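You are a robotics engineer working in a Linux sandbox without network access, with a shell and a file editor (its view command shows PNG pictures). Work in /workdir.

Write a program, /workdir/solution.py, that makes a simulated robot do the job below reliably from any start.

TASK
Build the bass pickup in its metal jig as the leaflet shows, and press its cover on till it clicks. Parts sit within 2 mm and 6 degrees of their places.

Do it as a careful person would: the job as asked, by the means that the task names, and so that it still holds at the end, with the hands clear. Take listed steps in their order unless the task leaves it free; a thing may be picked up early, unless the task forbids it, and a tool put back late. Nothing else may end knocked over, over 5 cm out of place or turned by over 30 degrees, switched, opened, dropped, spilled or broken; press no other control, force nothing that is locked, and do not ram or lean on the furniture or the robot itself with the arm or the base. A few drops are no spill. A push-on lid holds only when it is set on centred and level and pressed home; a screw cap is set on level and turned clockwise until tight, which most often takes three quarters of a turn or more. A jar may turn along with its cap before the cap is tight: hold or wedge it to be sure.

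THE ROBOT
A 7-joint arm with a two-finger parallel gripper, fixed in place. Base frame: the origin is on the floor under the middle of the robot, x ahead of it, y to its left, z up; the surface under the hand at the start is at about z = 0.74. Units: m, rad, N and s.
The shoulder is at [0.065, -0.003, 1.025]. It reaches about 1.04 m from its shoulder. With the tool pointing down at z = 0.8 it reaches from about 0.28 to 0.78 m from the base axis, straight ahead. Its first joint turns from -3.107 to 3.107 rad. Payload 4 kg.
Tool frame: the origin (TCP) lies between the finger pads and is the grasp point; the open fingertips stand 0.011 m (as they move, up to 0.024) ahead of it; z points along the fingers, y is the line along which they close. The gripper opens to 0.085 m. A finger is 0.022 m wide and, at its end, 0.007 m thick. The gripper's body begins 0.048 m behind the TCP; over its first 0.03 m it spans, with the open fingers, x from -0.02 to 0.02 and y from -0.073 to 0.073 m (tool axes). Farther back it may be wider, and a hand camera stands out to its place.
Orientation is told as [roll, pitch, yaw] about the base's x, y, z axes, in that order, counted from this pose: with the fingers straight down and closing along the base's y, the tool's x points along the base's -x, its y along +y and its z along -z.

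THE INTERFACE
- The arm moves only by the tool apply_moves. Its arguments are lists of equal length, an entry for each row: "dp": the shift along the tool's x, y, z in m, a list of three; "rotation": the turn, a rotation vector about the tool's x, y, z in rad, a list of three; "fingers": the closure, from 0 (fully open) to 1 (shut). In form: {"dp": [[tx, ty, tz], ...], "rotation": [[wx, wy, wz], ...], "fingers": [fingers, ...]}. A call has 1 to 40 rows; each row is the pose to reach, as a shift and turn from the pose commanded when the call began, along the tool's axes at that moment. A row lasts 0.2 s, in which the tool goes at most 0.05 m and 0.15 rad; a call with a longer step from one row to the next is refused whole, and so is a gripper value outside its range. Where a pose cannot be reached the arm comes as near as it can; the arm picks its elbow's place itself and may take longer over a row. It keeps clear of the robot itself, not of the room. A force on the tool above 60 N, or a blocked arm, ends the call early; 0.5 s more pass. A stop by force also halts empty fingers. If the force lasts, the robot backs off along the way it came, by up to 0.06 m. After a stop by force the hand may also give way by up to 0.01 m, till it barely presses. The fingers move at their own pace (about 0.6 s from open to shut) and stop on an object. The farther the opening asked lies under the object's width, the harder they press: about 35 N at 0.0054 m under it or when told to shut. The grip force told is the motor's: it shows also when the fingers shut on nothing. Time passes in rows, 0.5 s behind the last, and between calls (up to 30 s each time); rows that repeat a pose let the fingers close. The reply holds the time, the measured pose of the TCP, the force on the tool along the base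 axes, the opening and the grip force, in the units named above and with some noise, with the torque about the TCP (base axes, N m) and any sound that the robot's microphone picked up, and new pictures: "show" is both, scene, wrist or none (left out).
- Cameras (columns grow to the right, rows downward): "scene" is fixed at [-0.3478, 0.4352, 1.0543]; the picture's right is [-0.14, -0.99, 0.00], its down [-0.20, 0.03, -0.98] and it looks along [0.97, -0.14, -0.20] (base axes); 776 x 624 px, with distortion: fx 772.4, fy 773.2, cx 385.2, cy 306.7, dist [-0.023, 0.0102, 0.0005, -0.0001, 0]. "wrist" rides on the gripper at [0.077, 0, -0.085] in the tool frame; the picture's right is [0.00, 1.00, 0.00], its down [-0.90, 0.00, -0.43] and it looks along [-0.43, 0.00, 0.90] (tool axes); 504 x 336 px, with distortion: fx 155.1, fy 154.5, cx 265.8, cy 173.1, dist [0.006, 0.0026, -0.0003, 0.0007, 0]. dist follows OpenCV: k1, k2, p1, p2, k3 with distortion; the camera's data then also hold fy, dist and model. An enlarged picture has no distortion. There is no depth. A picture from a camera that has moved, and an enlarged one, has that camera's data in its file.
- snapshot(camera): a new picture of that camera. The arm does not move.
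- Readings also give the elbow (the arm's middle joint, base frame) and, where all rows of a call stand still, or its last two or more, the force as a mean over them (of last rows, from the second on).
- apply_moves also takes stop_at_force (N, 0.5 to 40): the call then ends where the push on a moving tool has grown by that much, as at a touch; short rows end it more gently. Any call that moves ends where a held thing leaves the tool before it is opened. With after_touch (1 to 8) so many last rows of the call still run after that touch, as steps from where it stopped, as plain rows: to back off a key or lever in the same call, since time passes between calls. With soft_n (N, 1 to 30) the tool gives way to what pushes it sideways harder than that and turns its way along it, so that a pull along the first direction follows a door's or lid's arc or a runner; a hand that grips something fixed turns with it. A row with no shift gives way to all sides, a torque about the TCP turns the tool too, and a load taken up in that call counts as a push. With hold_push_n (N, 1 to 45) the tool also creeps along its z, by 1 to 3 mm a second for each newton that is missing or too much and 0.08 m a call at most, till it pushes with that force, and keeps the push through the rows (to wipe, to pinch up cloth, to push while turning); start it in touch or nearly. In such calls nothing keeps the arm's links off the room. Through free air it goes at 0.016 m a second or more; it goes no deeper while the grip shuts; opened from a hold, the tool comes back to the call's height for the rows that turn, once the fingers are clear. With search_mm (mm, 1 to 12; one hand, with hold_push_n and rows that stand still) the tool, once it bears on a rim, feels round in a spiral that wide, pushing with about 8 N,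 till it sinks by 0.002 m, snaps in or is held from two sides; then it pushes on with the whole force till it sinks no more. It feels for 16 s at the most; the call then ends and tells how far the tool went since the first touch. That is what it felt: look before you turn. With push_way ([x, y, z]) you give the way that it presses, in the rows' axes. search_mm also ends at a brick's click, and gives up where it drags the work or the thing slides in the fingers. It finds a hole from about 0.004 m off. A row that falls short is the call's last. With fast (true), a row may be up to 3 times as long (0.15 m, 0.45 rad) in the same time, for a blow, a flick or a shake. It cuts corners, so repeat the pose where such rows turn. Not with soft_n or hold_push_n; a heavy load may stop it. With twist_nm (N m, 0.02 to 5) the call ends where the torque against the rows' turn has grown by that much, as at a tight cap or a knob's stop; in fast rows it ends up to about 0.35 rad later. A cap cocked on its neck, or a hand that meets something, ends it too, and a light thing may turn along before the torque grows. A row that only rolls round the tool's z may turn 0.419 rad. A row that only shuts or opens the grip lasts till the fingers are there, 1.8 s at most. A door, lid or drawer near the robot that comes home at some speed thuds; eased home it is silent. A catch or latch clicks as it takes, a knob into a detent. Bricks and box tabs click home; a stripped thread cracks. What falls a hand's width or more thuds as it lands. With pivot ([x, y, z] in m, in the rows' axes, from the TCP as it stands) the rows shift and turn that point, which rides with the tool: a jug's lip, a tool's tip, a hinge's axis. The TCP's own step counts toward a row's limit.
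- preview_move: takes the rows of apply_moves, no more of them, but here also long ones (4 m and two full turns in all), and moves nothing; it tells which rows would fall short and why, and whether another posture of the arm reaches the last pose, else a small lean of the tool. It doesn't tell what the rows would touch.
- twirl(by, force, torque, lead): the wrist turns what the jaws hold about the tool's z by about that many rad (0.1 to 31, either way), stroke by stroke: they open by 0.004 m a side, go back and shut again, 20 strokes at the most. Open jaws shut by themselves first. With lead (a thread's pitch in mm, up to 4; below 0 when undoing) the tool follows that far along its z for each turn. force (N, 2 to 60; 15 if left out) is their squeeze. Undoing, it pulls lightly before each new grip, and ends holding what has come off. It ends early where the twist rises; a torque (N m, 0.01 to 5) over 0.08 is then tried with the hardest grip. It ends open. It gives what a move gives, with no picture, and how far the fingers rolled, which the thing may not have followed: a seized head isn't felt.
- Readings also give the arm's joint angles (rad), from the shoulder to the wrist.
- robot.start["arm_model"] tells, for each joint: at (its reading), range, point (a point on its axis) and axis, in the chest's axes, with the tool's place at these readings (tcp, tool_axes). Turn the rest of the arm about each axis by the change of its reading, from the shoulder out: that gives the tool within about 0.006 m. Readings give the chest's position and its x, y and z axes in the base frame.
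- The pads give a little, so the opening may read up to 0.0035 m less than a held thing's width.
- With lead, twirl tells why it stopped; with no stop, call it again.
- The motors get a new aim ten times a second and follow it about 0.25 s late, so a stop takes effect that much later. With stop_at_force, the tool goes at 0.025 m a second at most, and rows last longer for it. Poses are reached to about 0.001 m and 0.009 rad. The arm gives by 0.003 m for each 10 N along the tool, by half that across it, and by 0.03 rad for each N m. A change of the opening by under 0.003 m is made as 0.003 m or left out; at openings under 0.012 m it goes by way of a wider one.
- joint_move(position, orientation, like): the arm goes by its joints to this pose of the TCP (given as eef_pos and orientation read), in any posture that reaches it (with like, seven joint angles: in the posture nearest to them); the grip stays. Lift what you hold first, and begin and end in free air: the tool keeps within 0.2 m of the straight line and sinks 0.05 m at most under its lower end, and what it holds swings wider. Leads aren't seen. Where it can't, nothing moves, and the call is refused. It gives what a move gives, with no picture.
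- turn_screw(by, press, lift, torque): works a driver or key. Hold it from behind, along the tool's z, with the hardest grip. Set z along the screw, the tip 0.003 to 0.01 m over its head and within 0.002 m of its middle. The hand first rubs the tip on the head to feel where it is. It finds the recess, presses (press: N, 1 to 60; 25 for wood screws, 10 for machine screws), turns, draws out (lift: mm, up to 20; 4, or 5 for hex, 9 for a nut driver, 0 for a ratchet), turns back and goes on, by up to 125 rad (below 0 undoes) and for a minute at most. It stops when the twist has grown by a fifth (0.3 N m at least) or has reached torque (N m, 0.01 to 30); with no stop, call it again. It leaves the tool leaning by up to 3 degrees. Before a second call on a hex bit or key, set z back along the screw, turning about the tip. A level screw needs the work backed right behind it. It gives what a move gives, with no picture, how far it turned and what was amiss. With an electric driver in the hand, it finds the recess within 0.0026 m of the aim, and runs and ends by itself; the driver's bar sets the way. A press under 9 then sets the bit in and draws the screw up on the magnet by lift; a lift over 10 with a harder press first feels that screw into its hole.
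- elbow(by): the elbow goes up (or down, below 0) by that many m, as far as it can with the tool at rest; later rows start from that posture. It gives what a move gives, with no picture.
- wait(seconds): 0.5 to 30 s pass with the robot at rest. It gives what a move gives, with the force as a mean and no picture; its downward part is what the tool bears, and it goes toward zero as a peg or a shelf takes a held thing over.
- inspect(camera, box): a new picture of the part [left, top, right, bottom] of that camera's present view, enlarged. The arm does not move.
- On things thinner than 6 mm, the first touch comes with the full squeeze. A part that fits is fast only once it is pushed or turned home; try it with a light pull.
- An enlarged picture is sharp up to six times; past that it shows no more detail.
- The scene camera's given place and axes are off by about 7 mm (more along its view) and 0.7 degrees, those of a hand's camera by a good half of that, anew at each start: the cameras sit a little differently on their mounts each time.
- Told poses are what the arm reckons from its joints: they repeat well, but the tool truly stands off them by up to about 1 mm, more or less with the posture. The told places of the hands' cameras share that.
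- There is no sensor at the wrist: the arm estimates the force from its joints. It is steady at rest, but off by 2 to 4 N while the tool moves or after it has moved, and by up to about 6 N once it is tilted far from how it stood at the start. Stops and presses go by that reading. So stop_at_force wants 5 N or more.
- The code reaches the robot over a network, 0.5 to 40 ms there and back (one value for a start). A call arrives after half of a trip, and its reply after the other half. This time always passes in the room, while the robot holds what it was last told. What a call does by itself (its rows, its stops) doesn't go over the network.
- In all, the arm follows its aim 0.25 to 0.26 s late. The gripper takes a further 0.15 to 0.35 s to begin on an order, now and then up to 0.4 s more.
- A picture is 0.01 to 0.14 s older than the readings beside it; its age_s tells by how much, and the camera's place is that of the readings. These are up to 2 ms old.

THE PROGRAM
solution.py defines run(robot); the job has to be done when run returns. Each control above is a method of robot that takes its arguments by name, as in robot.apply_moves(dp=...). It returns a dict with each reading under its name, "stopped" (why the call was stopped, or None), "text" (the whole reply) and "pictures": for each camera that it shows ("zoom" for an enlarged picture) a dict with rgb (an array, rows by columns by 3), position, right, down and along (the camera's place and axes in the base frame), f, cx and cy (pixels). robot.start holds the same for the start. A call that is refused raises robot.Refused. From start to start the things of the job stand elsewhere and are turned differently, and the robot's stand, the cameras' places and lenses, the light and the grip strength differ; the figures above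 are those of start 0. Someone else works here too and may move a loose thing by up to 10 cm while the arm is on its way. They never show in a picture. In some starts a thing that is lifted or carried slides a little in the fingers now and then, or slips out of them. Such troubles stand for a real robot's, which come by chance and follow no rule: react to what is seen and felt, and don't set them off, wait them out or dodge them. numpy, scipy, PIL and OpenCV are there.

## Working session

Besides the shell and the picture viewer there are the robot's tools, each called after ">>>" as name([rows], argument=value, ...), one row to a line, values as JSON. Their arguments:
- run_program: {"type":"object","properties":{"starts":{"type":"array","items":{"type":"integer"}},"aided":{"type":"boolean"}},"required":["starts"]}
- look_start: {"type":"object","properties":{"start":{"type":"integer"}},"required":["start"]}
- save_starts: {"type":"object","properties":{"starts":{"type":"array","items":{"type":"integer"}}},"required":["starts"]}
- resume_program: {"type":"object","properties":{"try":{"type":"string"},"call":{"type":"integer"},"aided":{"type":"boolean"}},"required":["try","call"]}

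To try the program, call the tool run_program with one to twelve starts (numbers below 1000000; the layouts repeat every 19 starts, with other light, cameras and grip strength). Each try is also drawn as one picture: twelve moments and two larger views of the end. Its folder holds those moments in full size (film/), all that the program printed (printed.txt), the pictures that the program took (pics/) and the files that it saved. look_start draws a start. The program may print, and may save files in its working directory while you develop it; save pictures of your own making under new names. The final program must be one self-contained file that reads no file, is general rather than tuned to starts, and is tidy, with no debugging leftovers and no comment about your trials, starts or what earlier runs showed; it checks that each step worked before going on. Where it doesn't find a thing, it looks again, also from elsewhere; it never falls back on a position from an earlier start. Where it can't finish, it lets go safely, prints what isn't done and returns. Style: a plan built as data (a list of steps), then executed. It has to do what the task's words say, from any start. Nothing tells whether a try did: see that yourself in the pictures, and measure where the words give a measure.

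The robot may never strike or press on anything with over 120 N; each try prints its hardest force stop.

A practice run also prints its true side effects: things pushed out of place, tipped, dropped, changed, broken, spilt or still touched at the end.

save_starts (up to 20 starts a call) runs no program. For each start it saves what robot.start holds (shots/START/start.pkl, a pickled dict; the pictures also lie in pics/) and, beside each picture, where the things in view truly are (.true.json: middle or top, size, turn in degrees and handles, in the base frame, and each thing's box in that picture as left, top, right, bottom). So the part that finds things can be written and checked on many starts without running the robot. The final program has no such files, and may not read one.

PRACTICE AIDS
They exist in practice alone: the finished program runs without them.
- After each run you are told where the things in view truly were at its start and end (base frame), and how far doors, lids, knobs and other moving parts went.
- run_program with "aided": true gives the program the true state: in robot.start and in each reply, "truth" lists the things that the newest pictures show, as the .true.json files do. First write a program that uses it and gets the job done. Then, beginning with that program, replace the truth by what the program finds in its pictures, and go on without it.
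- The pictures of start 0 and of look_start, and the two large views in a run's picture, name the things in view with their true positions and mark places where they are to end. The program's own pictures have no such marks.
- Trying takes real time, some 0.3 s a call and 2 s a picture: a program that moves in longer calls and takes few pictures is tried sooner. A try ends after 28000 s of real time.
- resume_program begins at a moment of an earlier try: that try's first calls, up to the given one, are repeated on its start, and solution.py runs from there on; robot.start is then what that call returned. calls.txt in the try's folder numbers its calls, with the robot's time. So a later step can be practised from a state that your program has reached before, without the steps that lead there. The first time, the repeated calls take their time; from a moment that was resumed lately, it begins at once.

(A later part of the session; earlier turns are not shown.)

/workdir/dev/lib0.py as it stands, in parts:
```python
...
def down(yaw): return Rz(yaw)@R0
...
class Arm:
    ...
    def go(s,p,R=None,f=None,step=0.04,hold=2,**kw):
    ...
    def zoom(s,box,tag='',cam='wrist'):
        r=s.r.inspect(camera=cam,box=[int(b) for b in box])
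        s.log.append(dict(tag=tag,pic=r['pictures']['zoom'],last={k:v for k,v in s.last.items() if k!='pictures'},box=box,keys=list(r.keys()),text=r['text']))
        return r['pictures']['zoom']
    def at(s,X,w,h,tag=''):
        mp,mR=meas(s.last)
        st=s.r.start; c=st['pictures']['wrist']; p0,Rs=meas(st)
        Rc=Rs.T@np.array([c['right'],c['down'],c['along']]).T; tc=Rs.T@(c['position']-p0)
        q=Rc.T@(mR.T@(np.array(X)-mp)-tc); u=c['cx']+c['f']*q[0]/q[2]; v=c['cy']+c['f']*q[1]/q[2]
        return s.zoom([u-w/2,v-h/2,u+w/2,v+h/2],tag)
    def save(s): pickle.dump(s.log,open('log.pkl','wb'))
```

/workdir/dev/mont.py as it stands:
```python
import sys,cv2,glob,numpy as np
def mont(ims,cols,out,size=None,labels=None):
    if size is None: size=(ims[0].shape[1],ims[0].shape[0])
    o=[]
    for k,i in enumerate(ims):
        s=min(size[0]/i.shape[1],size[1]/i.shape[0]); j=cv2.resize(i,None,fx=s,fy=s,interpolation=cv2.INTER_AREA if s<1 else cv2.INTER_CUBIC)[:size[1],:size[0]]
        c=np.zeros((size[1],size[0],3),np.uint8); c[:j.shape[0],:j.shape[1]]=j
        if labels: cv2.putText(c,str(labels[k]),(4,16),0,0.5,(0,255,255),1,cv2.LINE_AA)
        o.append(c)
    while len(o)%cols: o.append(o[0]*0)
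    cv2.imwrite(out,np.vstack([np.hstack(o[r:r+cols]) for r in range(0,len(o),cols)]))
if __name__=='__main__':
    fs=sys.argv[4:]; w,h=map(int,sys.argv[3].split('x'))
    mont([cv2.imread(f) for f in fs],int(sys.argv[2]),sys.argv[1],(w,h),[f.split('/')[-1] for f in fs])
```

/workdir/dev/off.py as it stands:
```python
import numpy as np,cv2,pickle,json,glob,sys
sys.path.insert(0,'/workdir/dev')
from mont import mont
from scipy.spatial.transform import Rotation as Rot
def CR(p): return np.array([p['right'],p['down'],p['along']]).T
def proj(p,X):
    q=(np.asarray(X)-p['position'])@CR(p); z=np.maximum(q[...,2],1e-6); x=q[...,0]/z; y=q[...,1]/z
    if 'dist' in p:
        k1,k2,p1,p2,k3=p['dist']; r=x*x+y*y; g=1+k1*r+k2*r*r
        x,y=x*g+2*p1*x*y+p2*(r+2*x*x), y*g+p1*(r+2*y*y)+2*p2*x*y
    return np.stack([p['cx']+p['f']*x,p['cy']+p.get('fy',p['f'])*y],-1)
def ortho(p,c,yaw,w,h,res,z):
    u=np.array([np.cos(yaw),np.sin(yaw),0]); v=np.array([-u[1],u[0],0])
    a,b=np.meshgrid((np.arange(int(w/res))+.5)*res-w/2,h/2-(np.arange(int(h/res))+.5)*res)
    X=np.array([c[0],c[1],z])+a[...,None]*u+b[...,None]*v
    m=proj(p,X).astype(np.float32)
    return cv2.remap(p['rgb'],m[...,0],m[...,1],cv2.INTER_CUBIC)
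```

View /workdir/v/a.png

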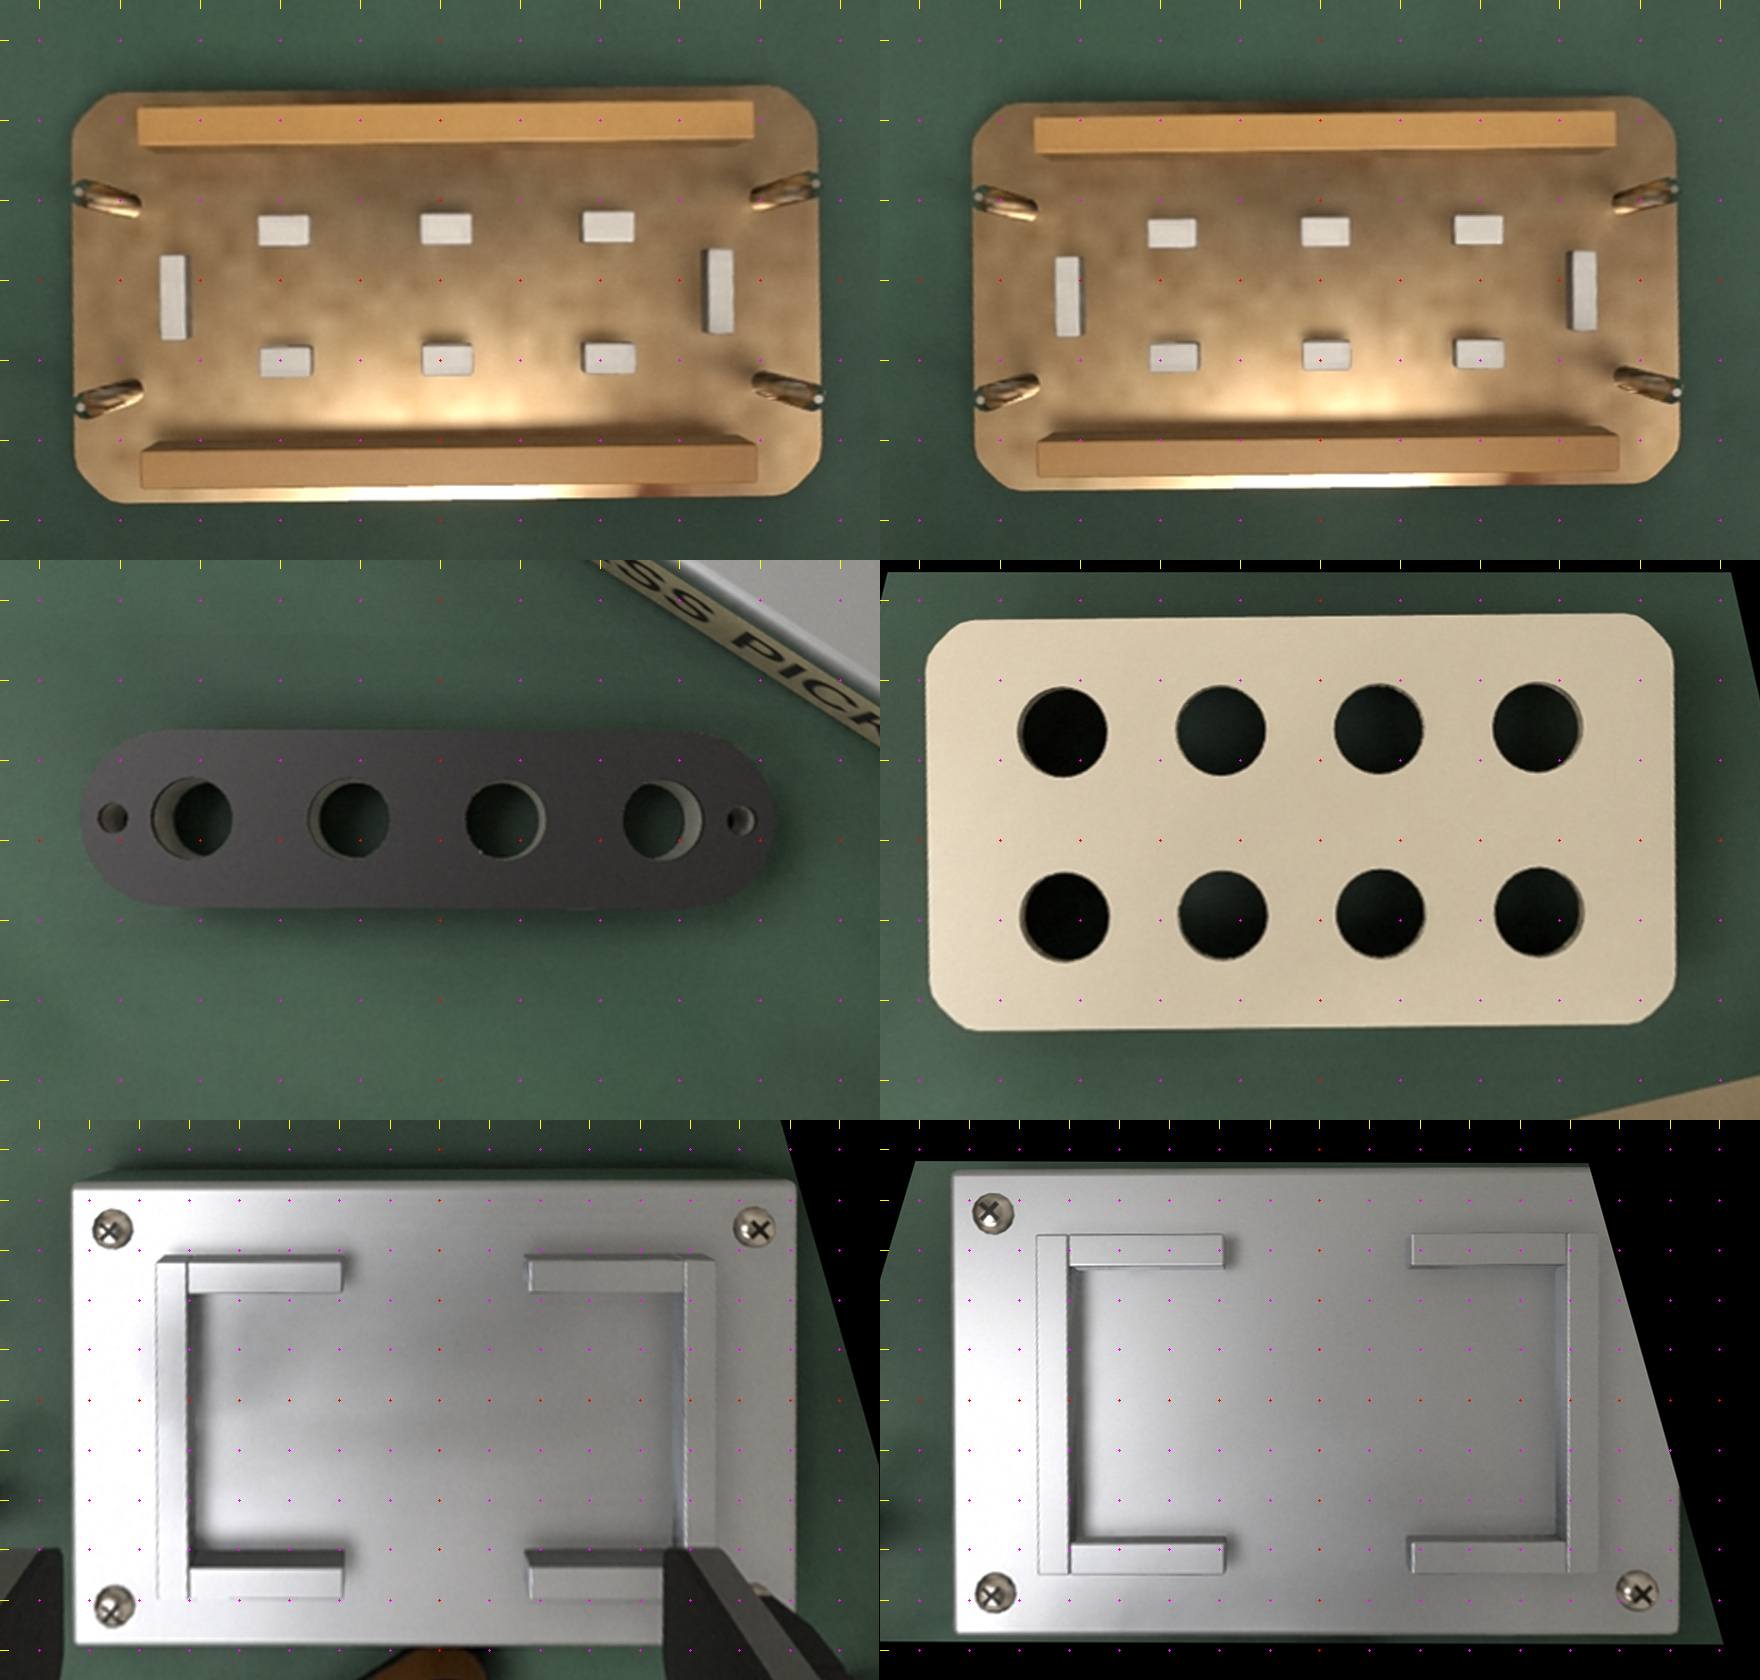

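```bash
cd /workdir; cat > dev/e3.py <<'EOF'
def run(robot):
    import builtins
    a=Arm(robot); D=np.radians
    pr=builtins.print; builtins.print=lambda *k,**kw:None
    c=robot.start['pictures']['wrist']
    a.go([a.p[0],a.p[1],1.06],hold=0)
    a.go([0.36,0.36,1.06],down(D(-135)))
    r=robot.snapshot(camera='wrist'); a.log.append(dict(tag='first',pic=r['pictures']['wrist'],truth=r['truth']))
    T={}
    for t in list(robot.start['truth'])+list(r['truth']): T[(t['name'],tuple(t.get('centre',[0])))]=t
    B=np.array([k[1] for k in T if k[0]=='pole block'][0]); B[2]=0
    U=np.array([.70711,-.70711,0]); V=np.array([.70711,.70711,0])
    W=lambda u,v,z: B+u*U+v*V+[0,0,z]
    for k,u in enumerate([-0.26,0.08]):
        a.go(W(u,0.02,1.05),down(D(-135)))
        r=robot.snapshot(camera='wrist'); a.log.append(dict(tag=f'over{k}',pic=r['pictures']['wrist'],truth=r['truth']))
        for t in r['truth']: T[(t['name'],tuple(t.get('centre',[0])))]=t
        a.at(W(u,0.13,.75),180,120,f'tile{k}a'); a.at(W(u,-0.075,.75),168,112,f'tile{k}b')
    J=W(-0.156,0.060,0.756)
    for k,(yaw,back,z) in enumerate([(-135,.077,.86),(-135,.03,.81),(-45,.045,.83),(-225,.045,.83)]):
        R=down(D(yaw)); p=J-R[:,0]*back; p[2]=z
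        if k==3: a.go(a.p,down(D(-135)),hold=0)
        a.go(p,R); a.at(J,230,153,f'jig{k}')
    a.zoom([180,160,348,272],'fingers')
    a.go([a.p[0],a.p[1],0.95],down(D(-135)),hold=0)
    n=0
    for (name,c),t in T.items():
        if not any(w in name for w in ('baseplate','bobbin','ferrite','pole piece','cover')): continue
        c=np.array(c); u,v=(c-B)@U,(c-B)@V
        if u<-0.30 and v<0.05 or u<-0.34 or v>0.14: continue
        if 'pole' in name:
            n+=1
            if n>4: continue
            yaw=[-135,-200,-135,-70][n-1] if -0.25<u<0.1 and v<0.1 else (-200 if u<-0.1 else -70)
        else:
            yaw=(t['yaw']+225)%180-225
            if (u<-0.22 and yaw>-100) or (u>0.1 and yaw<-170): yaw=-135
        R=down(D(yaw)); w={'b':.062,'w':.034,'g':.024,'s':.022,'c':.062}[name[0]]
        a.go([c[0],c[1],0.95],R,f=1-w/.085,hold=0)
        a.go([c[0],c[1],0.88]); a.at(c,252,168,'mid'); a.log[-1]['thing']=t
        a.go([c[0],c[1],0.805]); a.at(c,*((84,56) if 'pole' in name else (180,120)),'near'); a.log[-1]['thing']=t
        a.go([c[0],c[1],0.95],hold=0); a.go(a.p,down(D(-135)),hold=0)
    a.log.append(dict(tag='truth',things=list(T.values()),start={k:v for k,v in robot.start.items()}))
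    a.save(); builtins.print=pr
EOF
cat dev/lib0.py dev/e3.py > solution.py
```

```text
(no output)
```

>>> run_program(starts=[0,1,2,3,4,5,6,7,8,9], aided=true)

```text
start 0: the program ran to its end; ended at 92 s after 78 calls; force stops 0; side effects: none; picture: runs/005_start0/film.png
truly, at the start (base frame, m): brass baseplate middle [0.451, 0.611, 0.751], turned -157.0 degrees; grey ferrite bar middle [0.387, 0.45, 0.744], turned 131.0 degrees; wound bobbin middle [0.365, 0.357, 0.746], turned 36.0 degrees; wound bobbin middle [0.341, 0.56, 0.746], turned -169.0 degrees; steel pole piece middle [0.32, 0.38, 0.751], turned -56.0 degrees; steel pole piece middle [0.674, 0.423, 0.751], turned 147.0 degrees; steel pole piece middle [0.566, 0.557, 0.751], turned -130.0 degrees; steel pole piece middle [0.543, 0.524, 0.751], turned 120.0 degrees; steel pole piece middle [0.457, 0.404, 0.751], turned 81.0 degrees; steel pole piece middle [0.593, 0.197, 0.751], turned 175.0 degrees; steel pole piece middle [0.681, 0.25, 0.751], turned -70.0 degrees; steel pole piece middle [0.389, 0.526, 0.751], turned -66.0 degrees; cream bass pickup cover middle [0.442, 0.305, 0.751], turned -134.0 degrees; hand brush middle [0.12, 0.665, 0.889], turned -43.0 degrees; pole block middle [0.571, 0.324, 0.748], turned -45.0 degrees
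truly, at the end (base frame, m): brass baseplate middle [0.451, 0.611, 0.751], turned -157.0 degrees; grey ferrite bar middle [0.387, 0.45, 0.744], turned 131.0 degrees; wound bobbin middle [0.365, 0.357, 0.746], turned 36.0 degrees; wound bobbin middle [0.341, 0.56, 0.746], turned -169.0 degrees; steel pole piece middle [0.32, 0.38, 0.751], turned -56.0 degrees; steel pole piece middle [0.674, 0.423, 0.751], turned 147.0 degrees; steel pole piece middle [0.566, 0.557, 0.751], turned -130.0 degrees; steel pole piece middle [0.543, 0.524, 0.751], turned 120.0 degrees; steel pole piece middle [0.457, 0.404, 0.751], turned 81.0 degrees; steel pole piece middle [0.593, 0.197, 0.751], turned 175.0 degrees; steel pole piece middle [0.681, 0.25, 0.751], turned -70.0 degrees; steel pole piece middle [0.389, 0.526, 0.751], turned -66.0 degrees; cream bass pickup cover middle [0.442, 0.305, 0.751], turned -134.0 degrees; pole block middle [0.571, 0.324, 0.748], turned -45.0 degrees

start 1: the program crashed; ended at 29 s after 20 calls; force stops 0; side effects: none; picture: runs/005_start1/film.png
truly, at the start (base frame, m): brass baseplate middle [0.522, 0.547, 0.751], turned 111.0 degrees; grey ferrite bar middle [0.45, 0.448, 0.744], turned 152.0 degrees; wound bobbin middle [0.382, 0.511, 0.746], turned -37.0 degrees; wound bobbin middle [0.517, 0.293, 0.746], turned 117.0 degrees; steel pole piece middle [0.351, 0.433, 0.751], turned 52.0 degrees; steel pole piece middle [0.486, 0.496, 0.751], turned 157.0 degrees; steel pole piece middle [0.464, 0.366, 0.751], turned -108.0 degrees; steel pole piece middle [0.418, 0.359, 0.751], turned -21.0 degrees; steel pole piece middle [0.464, 0.204, 0.751], turned -107.0 degrees; steel pole piece middle [0.668, 0.148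, 0.751], turned -134.0 degrees; steel pole piece middle [0.404, 0.398, 0.751], turned -167.0 degrees; steel pole piece middle [0.581, 0.109, 0.751], turned 40.0 degrees; cream bass pickup cover middle [0.76, 0.324, 0.751], turned -44.0 degrees; pole block middle [0.642, 0.253, 0.748], turned -45.0 degrees
truly, at the end (base frame, m): brass baseplate middle [0.522, 0.547, 0.751], turned 111.0 degrees; grey ferrite bar middle [0.45, 0.448, 0.744], turned 152.0 degrees; wound bobbin middle [0.382, 0.511, 0.746], turned -37.0 degrees; wound bobbin middle [0.517, 0.293, 0.746], turned 117.0 degrees; steel pole piece middle [0.351, 0.433, 0.751], turned 52.0 degrees; steel pole piece middle [0.486, 0.496, 0.751], turned 157.0 degrees; steel pole piece middle [0.464, 0.366, 0.751], turned -108.0 degrees; steel pole piece middle [0.418, 0.359, 0.751], turned -21.0 degrees; steel pole piece middle [0.464, 0.204, 0.751], turned -107.0 degrees; steel pole piece middle [0.668, 0.148, 0.751], turned -134.0 degrees; steel pole piece middle [0.404, 0.398, 0.751], turned -167.0 degrees; steel pole piece middle [0.581, 0.109, 0.751], turned 40.0 degrees; cream bass pickup cover middle [0.76, 0.324, 0.751], turned -44.0 degrees; pole block middle [0.642, 0.253, 0.748], turned -45.0 degrees; bass pickup leaflet middle [0.777, 0.59, 0.873], turned -58.0 degrees; hand brush middle [0.191, 0.594, 0.889], turned -43.0 degrees

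start 2: the program ran to its end; ended at 81 s after 64 calls; force stops 0; side effects: none; picture: runs/005_start2/film.png
truly, at the start (base frame, m): brass baseplate middle [0.546, 0.573, 0.751], turned -41.0 degrees; grey ferrite bar middle [0.268, 0.653, 0.744], turned -88.0 degrees; wound bobbin middle [0.387, 0.327, 0.746], turned -46.0 degrees; wound bobbin middle [0.301, 0.59, 0.746], turned 45.0 degrees; steel pole piece middle [0.346, 0.549, 0.751], turned -53.0 degrees; steel pole piece middle [0.342, 0.498, 0.751], turned 88.0 degrees; steel pole piece middle [0.671, 0.458, 0.751], turned 25.0 degrees; steel pole piece middle [0.57, 0.477, 0.751], turned 146.0 degrees; steel pole piece middle [0.226, 0.431, 0.751], turned -82.0 degrees; steel pole piece middle [0.356, 0.41, 0.751], turned -85.0 degrees; steel pole piece middle [0.365, 0.579, 0.751], turned 143.0 degrees; steel pole piece middle [0.379, 0.619, 0.751], turned -28.0 degrees; cream bass pickup cover middle [0.633, 0.262, 0.751], turned -143.0 degrees; pole block middle [0.536, 0.359, 0.748], turned -45.0 degrees
truly, at the end (base frame, m): brass baseplate middle [0.546, 0.573, 0.751], turned -41.0 degrees; grey ferrite bar middle [0.268, 0.653, 0.744], turned -88.0 degrees; wound bobbin middle [0.387, 0.327, 0.746], turned -46.0 degrees; wound bobbin middle [0.301, 0.59, 0.746], turned 45.0 degrees; steel pole piece middle [0.346, 0.549, 0.751], turned -53.0 degrees; steel pole piece middle [0.342, 0.498, 0.751], turned 88.0 degrees; steel pole piece middle [0.671, 0.458, 0.751], turned 25.0 degrees; steel pole piece middle [0.57, 0.477, 0.751], turned 146.0 degrees; steel pole piece middle [0.226, 0.431, 0.751], turned -82.0 degrees; steel pole piece middle [0.356, 0.41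, 0.751], turned -85.0 degrees; steel pole piece middle [0.365, 0.579, 0.751], turned 143.0 degrees; steel pole piece middle [0.379, 0.619, 0.751], turned -28.0 degrees; cream bass pickup cover middle [0.633, 0.262, 0.751], turned -143.0 degrees; pole block middle [0.536, 0.359, 0.748], turned -45.0 degrees; bass pickup leaflet middle [0.7, 0.643, 0.873], turned -40.0 degrees

start 3: the program ran to its end; ended at 89 s after 71 calls; force stops 0; side effects: none; picture: runs/005_start3/film.png
truly, at the start (base frame, m): brass baseplate middle [0.458, 0.582, 0.751], turned -32.0 degrees; grey ferrite bar middle [0.591, 0.433, 0.744], turned -63.0 degrees; wound bobbin middle [0.38, 0.41, 0.746], turned 137.0 degrees; wound bobbin middle [0.315, 0.369, 0.746], turned -175.0 degrees; steel pole piece middle [0.639, 0.357, 0.751], turned -1.0 degrees; steel pole piece middle [0.255, 0.387, 0.751], turned 172.0 degrees; steel pole piece middle [0.319, 0.553, 0.751], turned -94.0 degrees; steel pole piece middle [0.468, 0.33, 0.751], turned -116.0 degrees; steel pole piece middle [0.457, 0.262, 0.751], turned -176.0 degrees; steel pole piece middle [0.425, 0.3, 0.751], turned 101.0 degrees; steel pole piece middle [0.473, 0.296, 0.751], turned -147.0 degrees; steel pole piece middle [0.415, 0.344, 0.751], turned -74.0 degrees; cream bass pickup cover middle [0.703, 0.316, 0.751], turned -18.0 degrees; pole block middle [0.571, 0.253, 0.748], turned -45.0 degrees
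truly, at the end (base frame, m): brass baseplate middle [0.458, 0.582, 0.751], turned -32.0 degrees; grey ferrite bar middle [0.591, 0.433, 0.744], turned -63.0 degrees; wound bobbin middle [0.38, 0.41, 0.746], turned 137.0 degrees; wound bobbin middle [0.315, 0.369, 0.746], turned -175.0 degrees; steel pole piece middle [0.639, 0.357, 0.751], turned -1.0 degrees; steel pole piece middle [0.255, 0.387, 0.751], turned 172.0 degrees; steel pole piece middle [0.319, 0.553, 0.751], turned -94.0 degrees; steel pole piece middle [0.468, 0.33, 0.751], turned -116.0 degrees; steel pole piece middle [0.457, 0.262, 0.751], turned -176.0 degrees; steel pole piece middle [0.425, 0.3, 0.751], turned 101.0 degrees; steel pole piece middle [0.473, 0.296, 0.751], turned -147.0 degrees; steel pole piece middle [0.415, 0.344, 0.751], turned -74.0 degrees; cream bass pickup cover middle [0.703, 0.316, 0.751], turned -18.0 degrees; pole block middle [0.571, 0.253, 0.748], turned -45.0 degrees; bass pickup leaflet middle [0.729, 0.584, 0.873], turned -55.0 degrees

start 4: the program ran to its end; ended at 78 s after 64 calls; force stops 0; side effects: none; picture: runs/005_start4/film.png
truly, at the start (base frame, m): brass baseplate middle [0.319, 0.562, 0.751], turned -42.0 degrees; grey ferrite bar middle [0.257, 0.369, 0.744], turned -28.0 degrees; wound bobbin middle [0.366, 0.269, 0.746], turned 127.0 degrees; wound bobbin middle [0.217, 0.424, 0.746], turned 32.0 degrees; steel pole piece middle [0.58, 0.181, 0.751], turned 14.0 degrees; steel pole piece middle [0.407, 0.284, 0.751], turned 22.0 degrees; steel pole piece middle [0.437, 0.156, 0.751], turned -66.0 degrees; steel pole piece middle [0.392, 0.519, 0.751], turned 80.0 degrees; steel pole piece middle [0.627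, 0.382, 0.751], turned -121.0 degrees; steel pole piece middle [0.256, 0.312, 0.751], turned -130.0 degrees; steel pole piece middle [0.399, 0.152, 0.751], turned -118.0 degrees; steel pole piece middle [0.28, 0.259, 0.751], turned -108.0 degrees; cream bass pickup cover middle [0.53, 0.457, 0.751], turned 155.0 degrees; hand brush middle [0.05, 0.594, 0.889], turned -43.0 degrees; pole block middle [0.501, 0.253, 0.748], turned -45.0 degrees
truly, at the end (base frame, m): brass baseplate middle [0.319, 0.562, 0.751], turned -42.0 degrees; grey ferrite bar middle [0.257, 0.369, 0.744], turned -28.0 degrees; wound bobbin middle [0.366, 0.269, 0.746], turned 127.0 degrees; wound bobbin middle [0.217, 0.424, 0.746], turned 32.0 degrees; steel pole piece middle [0.58, 0.181, 0.751], turned 14.0 degrees; steel pole piece middle [0.407, 0.284, 0.751], turned 22.0 degrees; steel pole piece middle [0.437, 0.156, 0.751], turned -66.0 degrees; steel pole piece middle [0.392, 0.519, 0.751], turned 80.0 degrees; steel pole piece middle [0.627, 0.382, 0.751], turned -121.0 degrees; steel pole piece middle [0.256, 0.312, 0.751], turned -130.0 degrees; steel pole piece middle [0.399, 0.152, 0.751], turned -118.0 degrees; steel pole piece middle [0.28, 0.259, 0.751], turned -108.0 degrees; cream bass pickup cover middle [0.53, 0.457, 0.751], turned 155.0 degrees; bass pickup leaflet middle [0.657, 0.566, 0.873], turned -42.0 degrees; hand brush middle [0.05, 0.594, 0.889], turned -43.0 degrees; pole block middle [0.501, 0.253, 0.748], turned -45.0 degrees

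start 5: the program ran to its end; ended at 79 s after 64 calls; force stops 0; side effects: none; picture: runs/005_start5/film.png
truly, at the start (base frame, m): brass baseplate middle [0.382, 0.423, 0.751], turned -62.0 degrees; grey ferrite bar middle [0.25, 0.643, 0.744], turned -110.0 degrees; wound bobbin middle [0.517, 0.649, 0.746], turned -54.0 degrees; wound bobbin middle [0.243, 0.492, 0.746], turned 39.0 degrees; steel pole piece middle [0.528, 0.266, 0.751], turned -177.0 degrees; steel pole piece middle [0.324, 0.486, 0.751], turned 11.0 degrees; steel pole piece middle [0.22, 0.541, 0.751], turned 0.0 degrees; steel pole piece middle [0.452, 0.219, 0.751], turned -150.0 degrees; steel pole piece middle [0.641, 0.367, 0.751], turned -88.0 degrees; steel pole piece middle [0.647, 0.412, 0.751], turned -147.0 degrees; steel pole piece middle [0.413, 0.651, 0.751], turned 65.0 degrees; steel pole piece middle [0.325, 0.367, 0.751], turned 127.0 degrees; cream bass pickup cover middle [0.591, 0.506, 0.751], turned 76.0 degrees; hand brush middle [0.049, 0.735, 0.889], turned -43.0 degrees
truly, at the end (base frame, m): brass baseplate middle [0.382, 0.423, 0.751], turned -62.0 degrees; grey ferrite bar middle [0.25, 0.643, 0.744], turned -110.0 degrees; wound bobbin middle [0.517, 0.649, 0.746], turned -54.0 degrees; wound bobbin middle [0.243, 0.492, 0.746], turned 39.0 degrees; steel pole piece middle [0.528, 0.266, 0.751], turned -177.0 degrees; steel pole piece middle [0.324, 0.486, 0.751], turned 11.0 degrees; steel pole piece middle [0.22, 0.541, 0.751], turned 0.0 degrees; steel pole piece middle [0.452, 0.219, 0.751], turned -150.0 degrees; steel pole piece middle [0.641, 0.367, 0.751], turned -88.0 degrees; steel pole piece middle [0.647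, 0.412, 0.751], turned -147.0 degrees; steel pole piece middle [0.413, 0.651, 0.751], turned 65.0 degrees; steel pole piece middle [0.325, 0.367, 0.751], turned 127.0 degrees; cream bass pickup cover middle [0.591, 0.506, 0.751], turned 76.0 degrees; pole block middle [0.5, 0.395, 0.748], turned -45.0 degrees; bass pickup leaflet middle [0.648, 0.719, 0.873], turned -49.0 degrees

start 6: the program ran to its end; ended at 84 s after 71 calls; force stops 0; side effects: none; picture: runs/005_start6/film.png
truly, at the start (base frame, m): brass baseplate middle [0.222, 0.434, 0.751], turned -132.0 degrees; grey ferrite bar middle [0.306, 0.419, 0.744], turned 44.0 degrees; wound bobbin middle [0.357, 0.291, 0.746], turned -12.0 degrees; wound bobbin middle [0.248, 0.27, 0.746], turned -146.0 degrees; steel pole piece middle [0.261, 0.21, 0.751], turned -20.0 degrees; steel pole piece middle [0.47, 0.036, 0.751], turned -44.0 degrees; steel pole piece middle [0.315, 0.36, 0.751], turned 19.0 degrees; steel pole piece middle [0.447, 0.221, 0.751], turned -63.0 degrees; steel pole piece middle [0.622, 0.21, 0.751], turned -128.0 degrees; steel pole piece middle [0.155, 0.369, 0.751], turned 141.0 degrees; steel pole piece middle [0.305, 0.217, 0.751], turned 59.0 degrees; steel pole piece middle [0.342, 0.385, 0.751], turned 156.0 degrees; cream bass pickup cover middle [0.385, 0.122, 0.751], turned -58.0 degrees; pole block middle [0.501, 0.183, 0.748], turned -45.0 degrees; hand brush middle [0.05, 0.523, 0.889], turned -43.0 degrees; bass pickup leaflet middle [0.558, 0.518, 0.873], turned -57.0 degrees
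truly, at the end (base frame, m): brass baseplate middle [0.222, 0.434, 0.751], turned -132.0 degrees; grey ferrite bar middle [0.306, 0.419, 0.744], turned 44.0 degrees; wound bobbin middle [0.357, 0.291, 0.746], turned -12.0 degrees; wound bobbin middle [0.248, 0.27, 0.746], turned -146.0 degrees; steel pole piece middle [0.261, 0.21, 0.751], turned -20.0 degrees; steel pole piece middle [0.47, 0.036, 0.751], turned -44.0 degrees; steel pole piece middle [0.315, 0.36, 0.751], turned 19.0 degrees; steel pole piece middle [0.447, 0.221, 0.751], turned -63.0 degrees; steel pole piece middle [0.622, 0.21, 0.751], turned -128.0 degrees; steel pole piece middle [0.155, 0.369, 0.751], turned 141.0 degrees; steel pole piece middle [0.305, 0.217, 0.751], turned 59.0 degrees; steel pole piece middle [0.342, 0.385, 0.751], turned 156.0 degrees; cream bass pickup cover middle [0.385, 0.122, 0.751], turned -58.0 degrees; pole block middle [0.501, 0.183, 0.748], turned -45.0 degrees; bass pickup leaflet middle [0.558, 0.518, 0.873], turned -57.0 degrees

start 7: the program ran to its end; ended at 65 s after 57 calls; force stops 0; side effects: none; picture: runs/005_start7/film.png
truly, at the start (base frame, m): brass baseplate middle [0.539, 0.363, 0.751], turned -49.0 degrees; grey ferrite bar middle [0.215, 0.4, 0.744], turned -106.0 degrees; wound bobbin middle [0.346, 0.258, 0.746], turned 115.0 degrees; wound bobbin middle [0.256, 0.315, 0.746], turned 118.0 degrees; steel pole piece middle [0.343, 0.133, 0.751], turned -167.0 degrees; steel pole piece middle [0.595, 0.232, 0.751], turned -9.0 degrees; steel pole piece middle [0.474, 0.408, 0.751], turned 144.0 degrees; steel pole piece middle [0.434, 0.033, 0.751], turned 176.0 degrees; steel pole piece middle [0.558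, 0.269, 0.751], turned 99.0 degrees; steel pole piece middle [0.609, 0.103, 0.751], turned 35.0 degrees; steel pole piece middle [0.396, 0.061, 0.751], turned -101.0 degrees; cream bass pickup cover middle [0.639, 0.28, 0.751], turned -40.0 degrees; hand brush middle [0.085, 0.488, 0.889], turned -43.0 degrees; pole block middle [0.536, 0.147, 0.748], turned -45.0 degrees
truly, at the end (base frame, m): brass baseplate middle [0.539, 0.363, 0.751], turned -49.0 degrees; grey ferrite bar middle [0.215, 0.4, 0.744], turned -106.0 degrees; wound bobbin middle [0.346, 0.258, 0.746], turned 115.0 degrees; wound bobbin middle [0.256, 0.315, 0.746], turned 118.0 degrees; steel pole piece middle [0.343, 0.133, 0.751], turned -167.0 degrees; steel pole piece middle [0.595, 0.232, 0.751], turned -9.0 degrees; steel pole piece middle [0.408, 0.415, 0.751], turned 3.0 degrees; steel pole piece middle [0.474, 0.408, 0.751], turned 144.0 degrees; steel pole piece middle [0.434, 0.033, 0.751], turned 176.0 degrees; steel pole piece middle [0.558, 0.269, 0.751], turned 99.0 degrees; steel pole piece middle [0.609, 0.103, 0.751], turned 35.0 degrees; steel pole piece middle [0.396, 0.061, 0.751], turned -101.0 degrees; cream bass pickup cover middle [0.639, 0.28, 0.751], turned -40.0 degrees; pole block middle [0.536, 0.147, 0.748], turned -45.0 degrees; bass pickup leaflet middle [0.633, 0.527, 0.873], turned -38.0 degrees

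start 8: the program ran to its end; ended at 79 s after 64 calls; force stops 0; side effects: none; picture: runs/005_start8/film.png
truly, at the start (base frame, m): brass baseplate middle [0.294, 0.336, 0.751], turned 50.0 degrees; grey ferrite bar middle [0.557, 0.418, 0.744], turned 169.0 degrees; wound bobbin middle [0.249, 0.52, 0.746], turned 25.0 degrees; steel pole piece middle [0.122, 0.454, 0.751], turned 45.0 degrees; steel pole piece middle [0.489, 0.322, 0.751], turned 166.0 degrees; steel pole piece middle [0.415, 0.303, 0.751], turned -18.0 degrees; steel pole piece middle [0.604, 0.388, 0.751], turned 157.0 degrees; steel pole piece middle [0.306, 0.427, 0.751], turned -118.0 degrees; steel pole piece middle [0.326, 0.471, 0.751], turned -1.0 degrees; steel pole piece middle [0.658, 0.205, 0.751], turned 71.0 degrees; cream bass pickup cover middle [0.355, 0.228, 0.751], turned 140.0 degrees; hand brush middle [0.05, 0.594, 0.889], turned -43.0 degrees; maple blank middle [0.038, 0.844, 0.862], turned -45.0 degrees
truly, at the end (base frame, m): brass baseplate middle [0.294, 0.336, 0.751], turned 50.0 degrees; grey ferrite bar middle [0.557, 0.418, 0.744], turned 169.0 degrees; wound bobbin middle [0.249, 0.52, 0.746], turned 25.0 degrees; wound bobbin middle [0.311, 0.57, 0.746], turned -41.0 degrees; steel pole piece middle [0.122, 0.454, 0.751], turned 45.0 degrees; steel pole piece middle [0.489, 0.322, 0.751], turned 166.0 degrees; steel pole piece middle [0.415, 0.303, 0.751], turned -18.0 degrees; steel pole piece middle [0.604, 0.388, 0.751], turned 157.0 degrees; steel pole piece middle [0.306, 0.427, 0.751], turned -118.0 degrees; steel pole piece middle [0.326, 0.471, 0.751], turned -1.0 degrees; steel pole piece middle [0.658, 0.205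, 0.751], turned 71.0 degrees; cream bass pickup cover middle [0.355, 0.228, 0.751], turned 140.0 degrees; pole block middle [0.501, 0.253, 0.748], turned -45.0 degrees; hand brush middle [0.05, 0.594, 0.889], turned -43.0 degrees

start 9: the program ran to its end; ended at 98 s after 78 calls; force stops 0; side effects: none; picture: runs/005_start9/film.png
truly, at the start (base frame, m): brass baseplate middle [0.268, 0.448, 0.751], turned -62.0 degrees; grey ferrite bar middle [0.155, 0.467, 0.744], turned -78.0 degrees; wound bobbin middle [0.467, 0.568, 0.746], turned 23.0 degrees; wound bobbin middle [0.349, 0.292, 0.746], turned 144.0 degrees; steel pole piece middle [0.397, 0.417, 0.751], turned 146.0 degrees; steel pole piece middle [0.312, 0.62, 0.751], turned -28.0 degrees; steel pole piece middle [0.527, 0.259, 0.751], turned -73.0 degrees; steel pole piece middle [0.502, 0.52, 0.751], turned -34.0 degrees; steel pole piece middle [0.613, 0.451, 0.751], turned 86.0 degrees; steel pole piece middle [0.479, 0.46, 0.751], turned 96.0 degrees; steel pole piece middle [0.419, 0.605, 0.751], turned -84.0 degrees; steel pole piece middle [0.441, 0.557, 0.751], turned -53.0 degrees; cream bass pickup cover middle [0.623, 0.32, 0.751], turned -23.0 degrees; pole block middle [0.465, 0.359, 0.748], turned -45.0 degrees; hand brush middle [0.014, 0.7, 0.889], turned -43.0 degrees; bass pickup leaflet middle [0.598, 0.689, 0.873], turned -40.0 degrees
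truly, at the end (base frame, m): brass baseplate middle [0.268, 0.448, 0.751], turned -62.0 degrees; grey ferrite bar middle [0.155, 0.467, 0.744], turned -78.0 degrees; wound bobbin middle [0.467, 0.568, 0.746], turned 23.0 degrees; wound bobbin middle [0.349, 0.292, 0.746], turned 144.0 degrees; steel pole piece middle [0.397, 0.417, 0.751], turned 146.0 degrees; steel pole piece middle [0.312, 0.62, 0.751], turned -28.0 degrees; steel pole piece middle [0.527, 0.259, 0.751], turned -73.0 degrees; steel pole piece middle [0.502, 0.52, 0.751], turned -34.0 degrees; steel pole piece middle [0.613, 0.451, 0.751], turned 86.0 degrees; steel pole piece middle [0.479, 0.46, 0.751], turned 96.0 degrees; steel pole piece middle [0.419, 0.605, 0.751], turned -84.0 degrees; steel pole piece middle [0.441, 0.557, 0.751], turned -53.0 degrees; cream bass pickup cover middle [0.623, 0.32, 0.751], turned -23.0 degrees; pole block middle [0.465, 0.359, 0.748], turned -45.0 degrees; bass pickup leaflet middle [0.598, 0.689, 0.873], turned -40.0 degrees
```

```bash
cd /workdir; tail -3 runs/005_start1/printed.txt; tail -2 runs/005_start1/calls.txt | cut -c1-200; cat > dev/t3.py <<'EOF'
from off import *
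ims=[];lab=[]
for s in [0,2,3,4,5,6,7,8,9]:
    L=pickle.load(open(f'runs/005_start{s}/log.pkl','rb'))
    k=0
    for l in L:
        if l['tag']=='near' and 'pole' in l['thing']['name'] and k<3:
            ims.append(l['pic']['rgb'][40:300,120:380,::-1]); lab.append(s); k+=1
mont(ims,9,'v/a.png',(200,200),lab)
ims=[];lab=[]
for s in [3,7,9]:
    L={l['tag']:l for l in pickle.load(open(f'runs/005_start{s}/log.pkl','rb'))}
    for t in ['over0','tile0a','tile0b']: ims.append(L[t]['pic']['rgb'][...,::-1]); lab.append(f'{s}{t}')
for t in ['jig0','jig2','fingers']: ims.append(L[t]['pic']['rgb'][...,::-1]); lab.append(f'{s}{t}')
mont(ims,3,'v/b.png',(504,336),lab)
EOF
python3 dev/t3.py
```

```text
18 25.4 s apply_moves
19 28.7 s apply_moves
```

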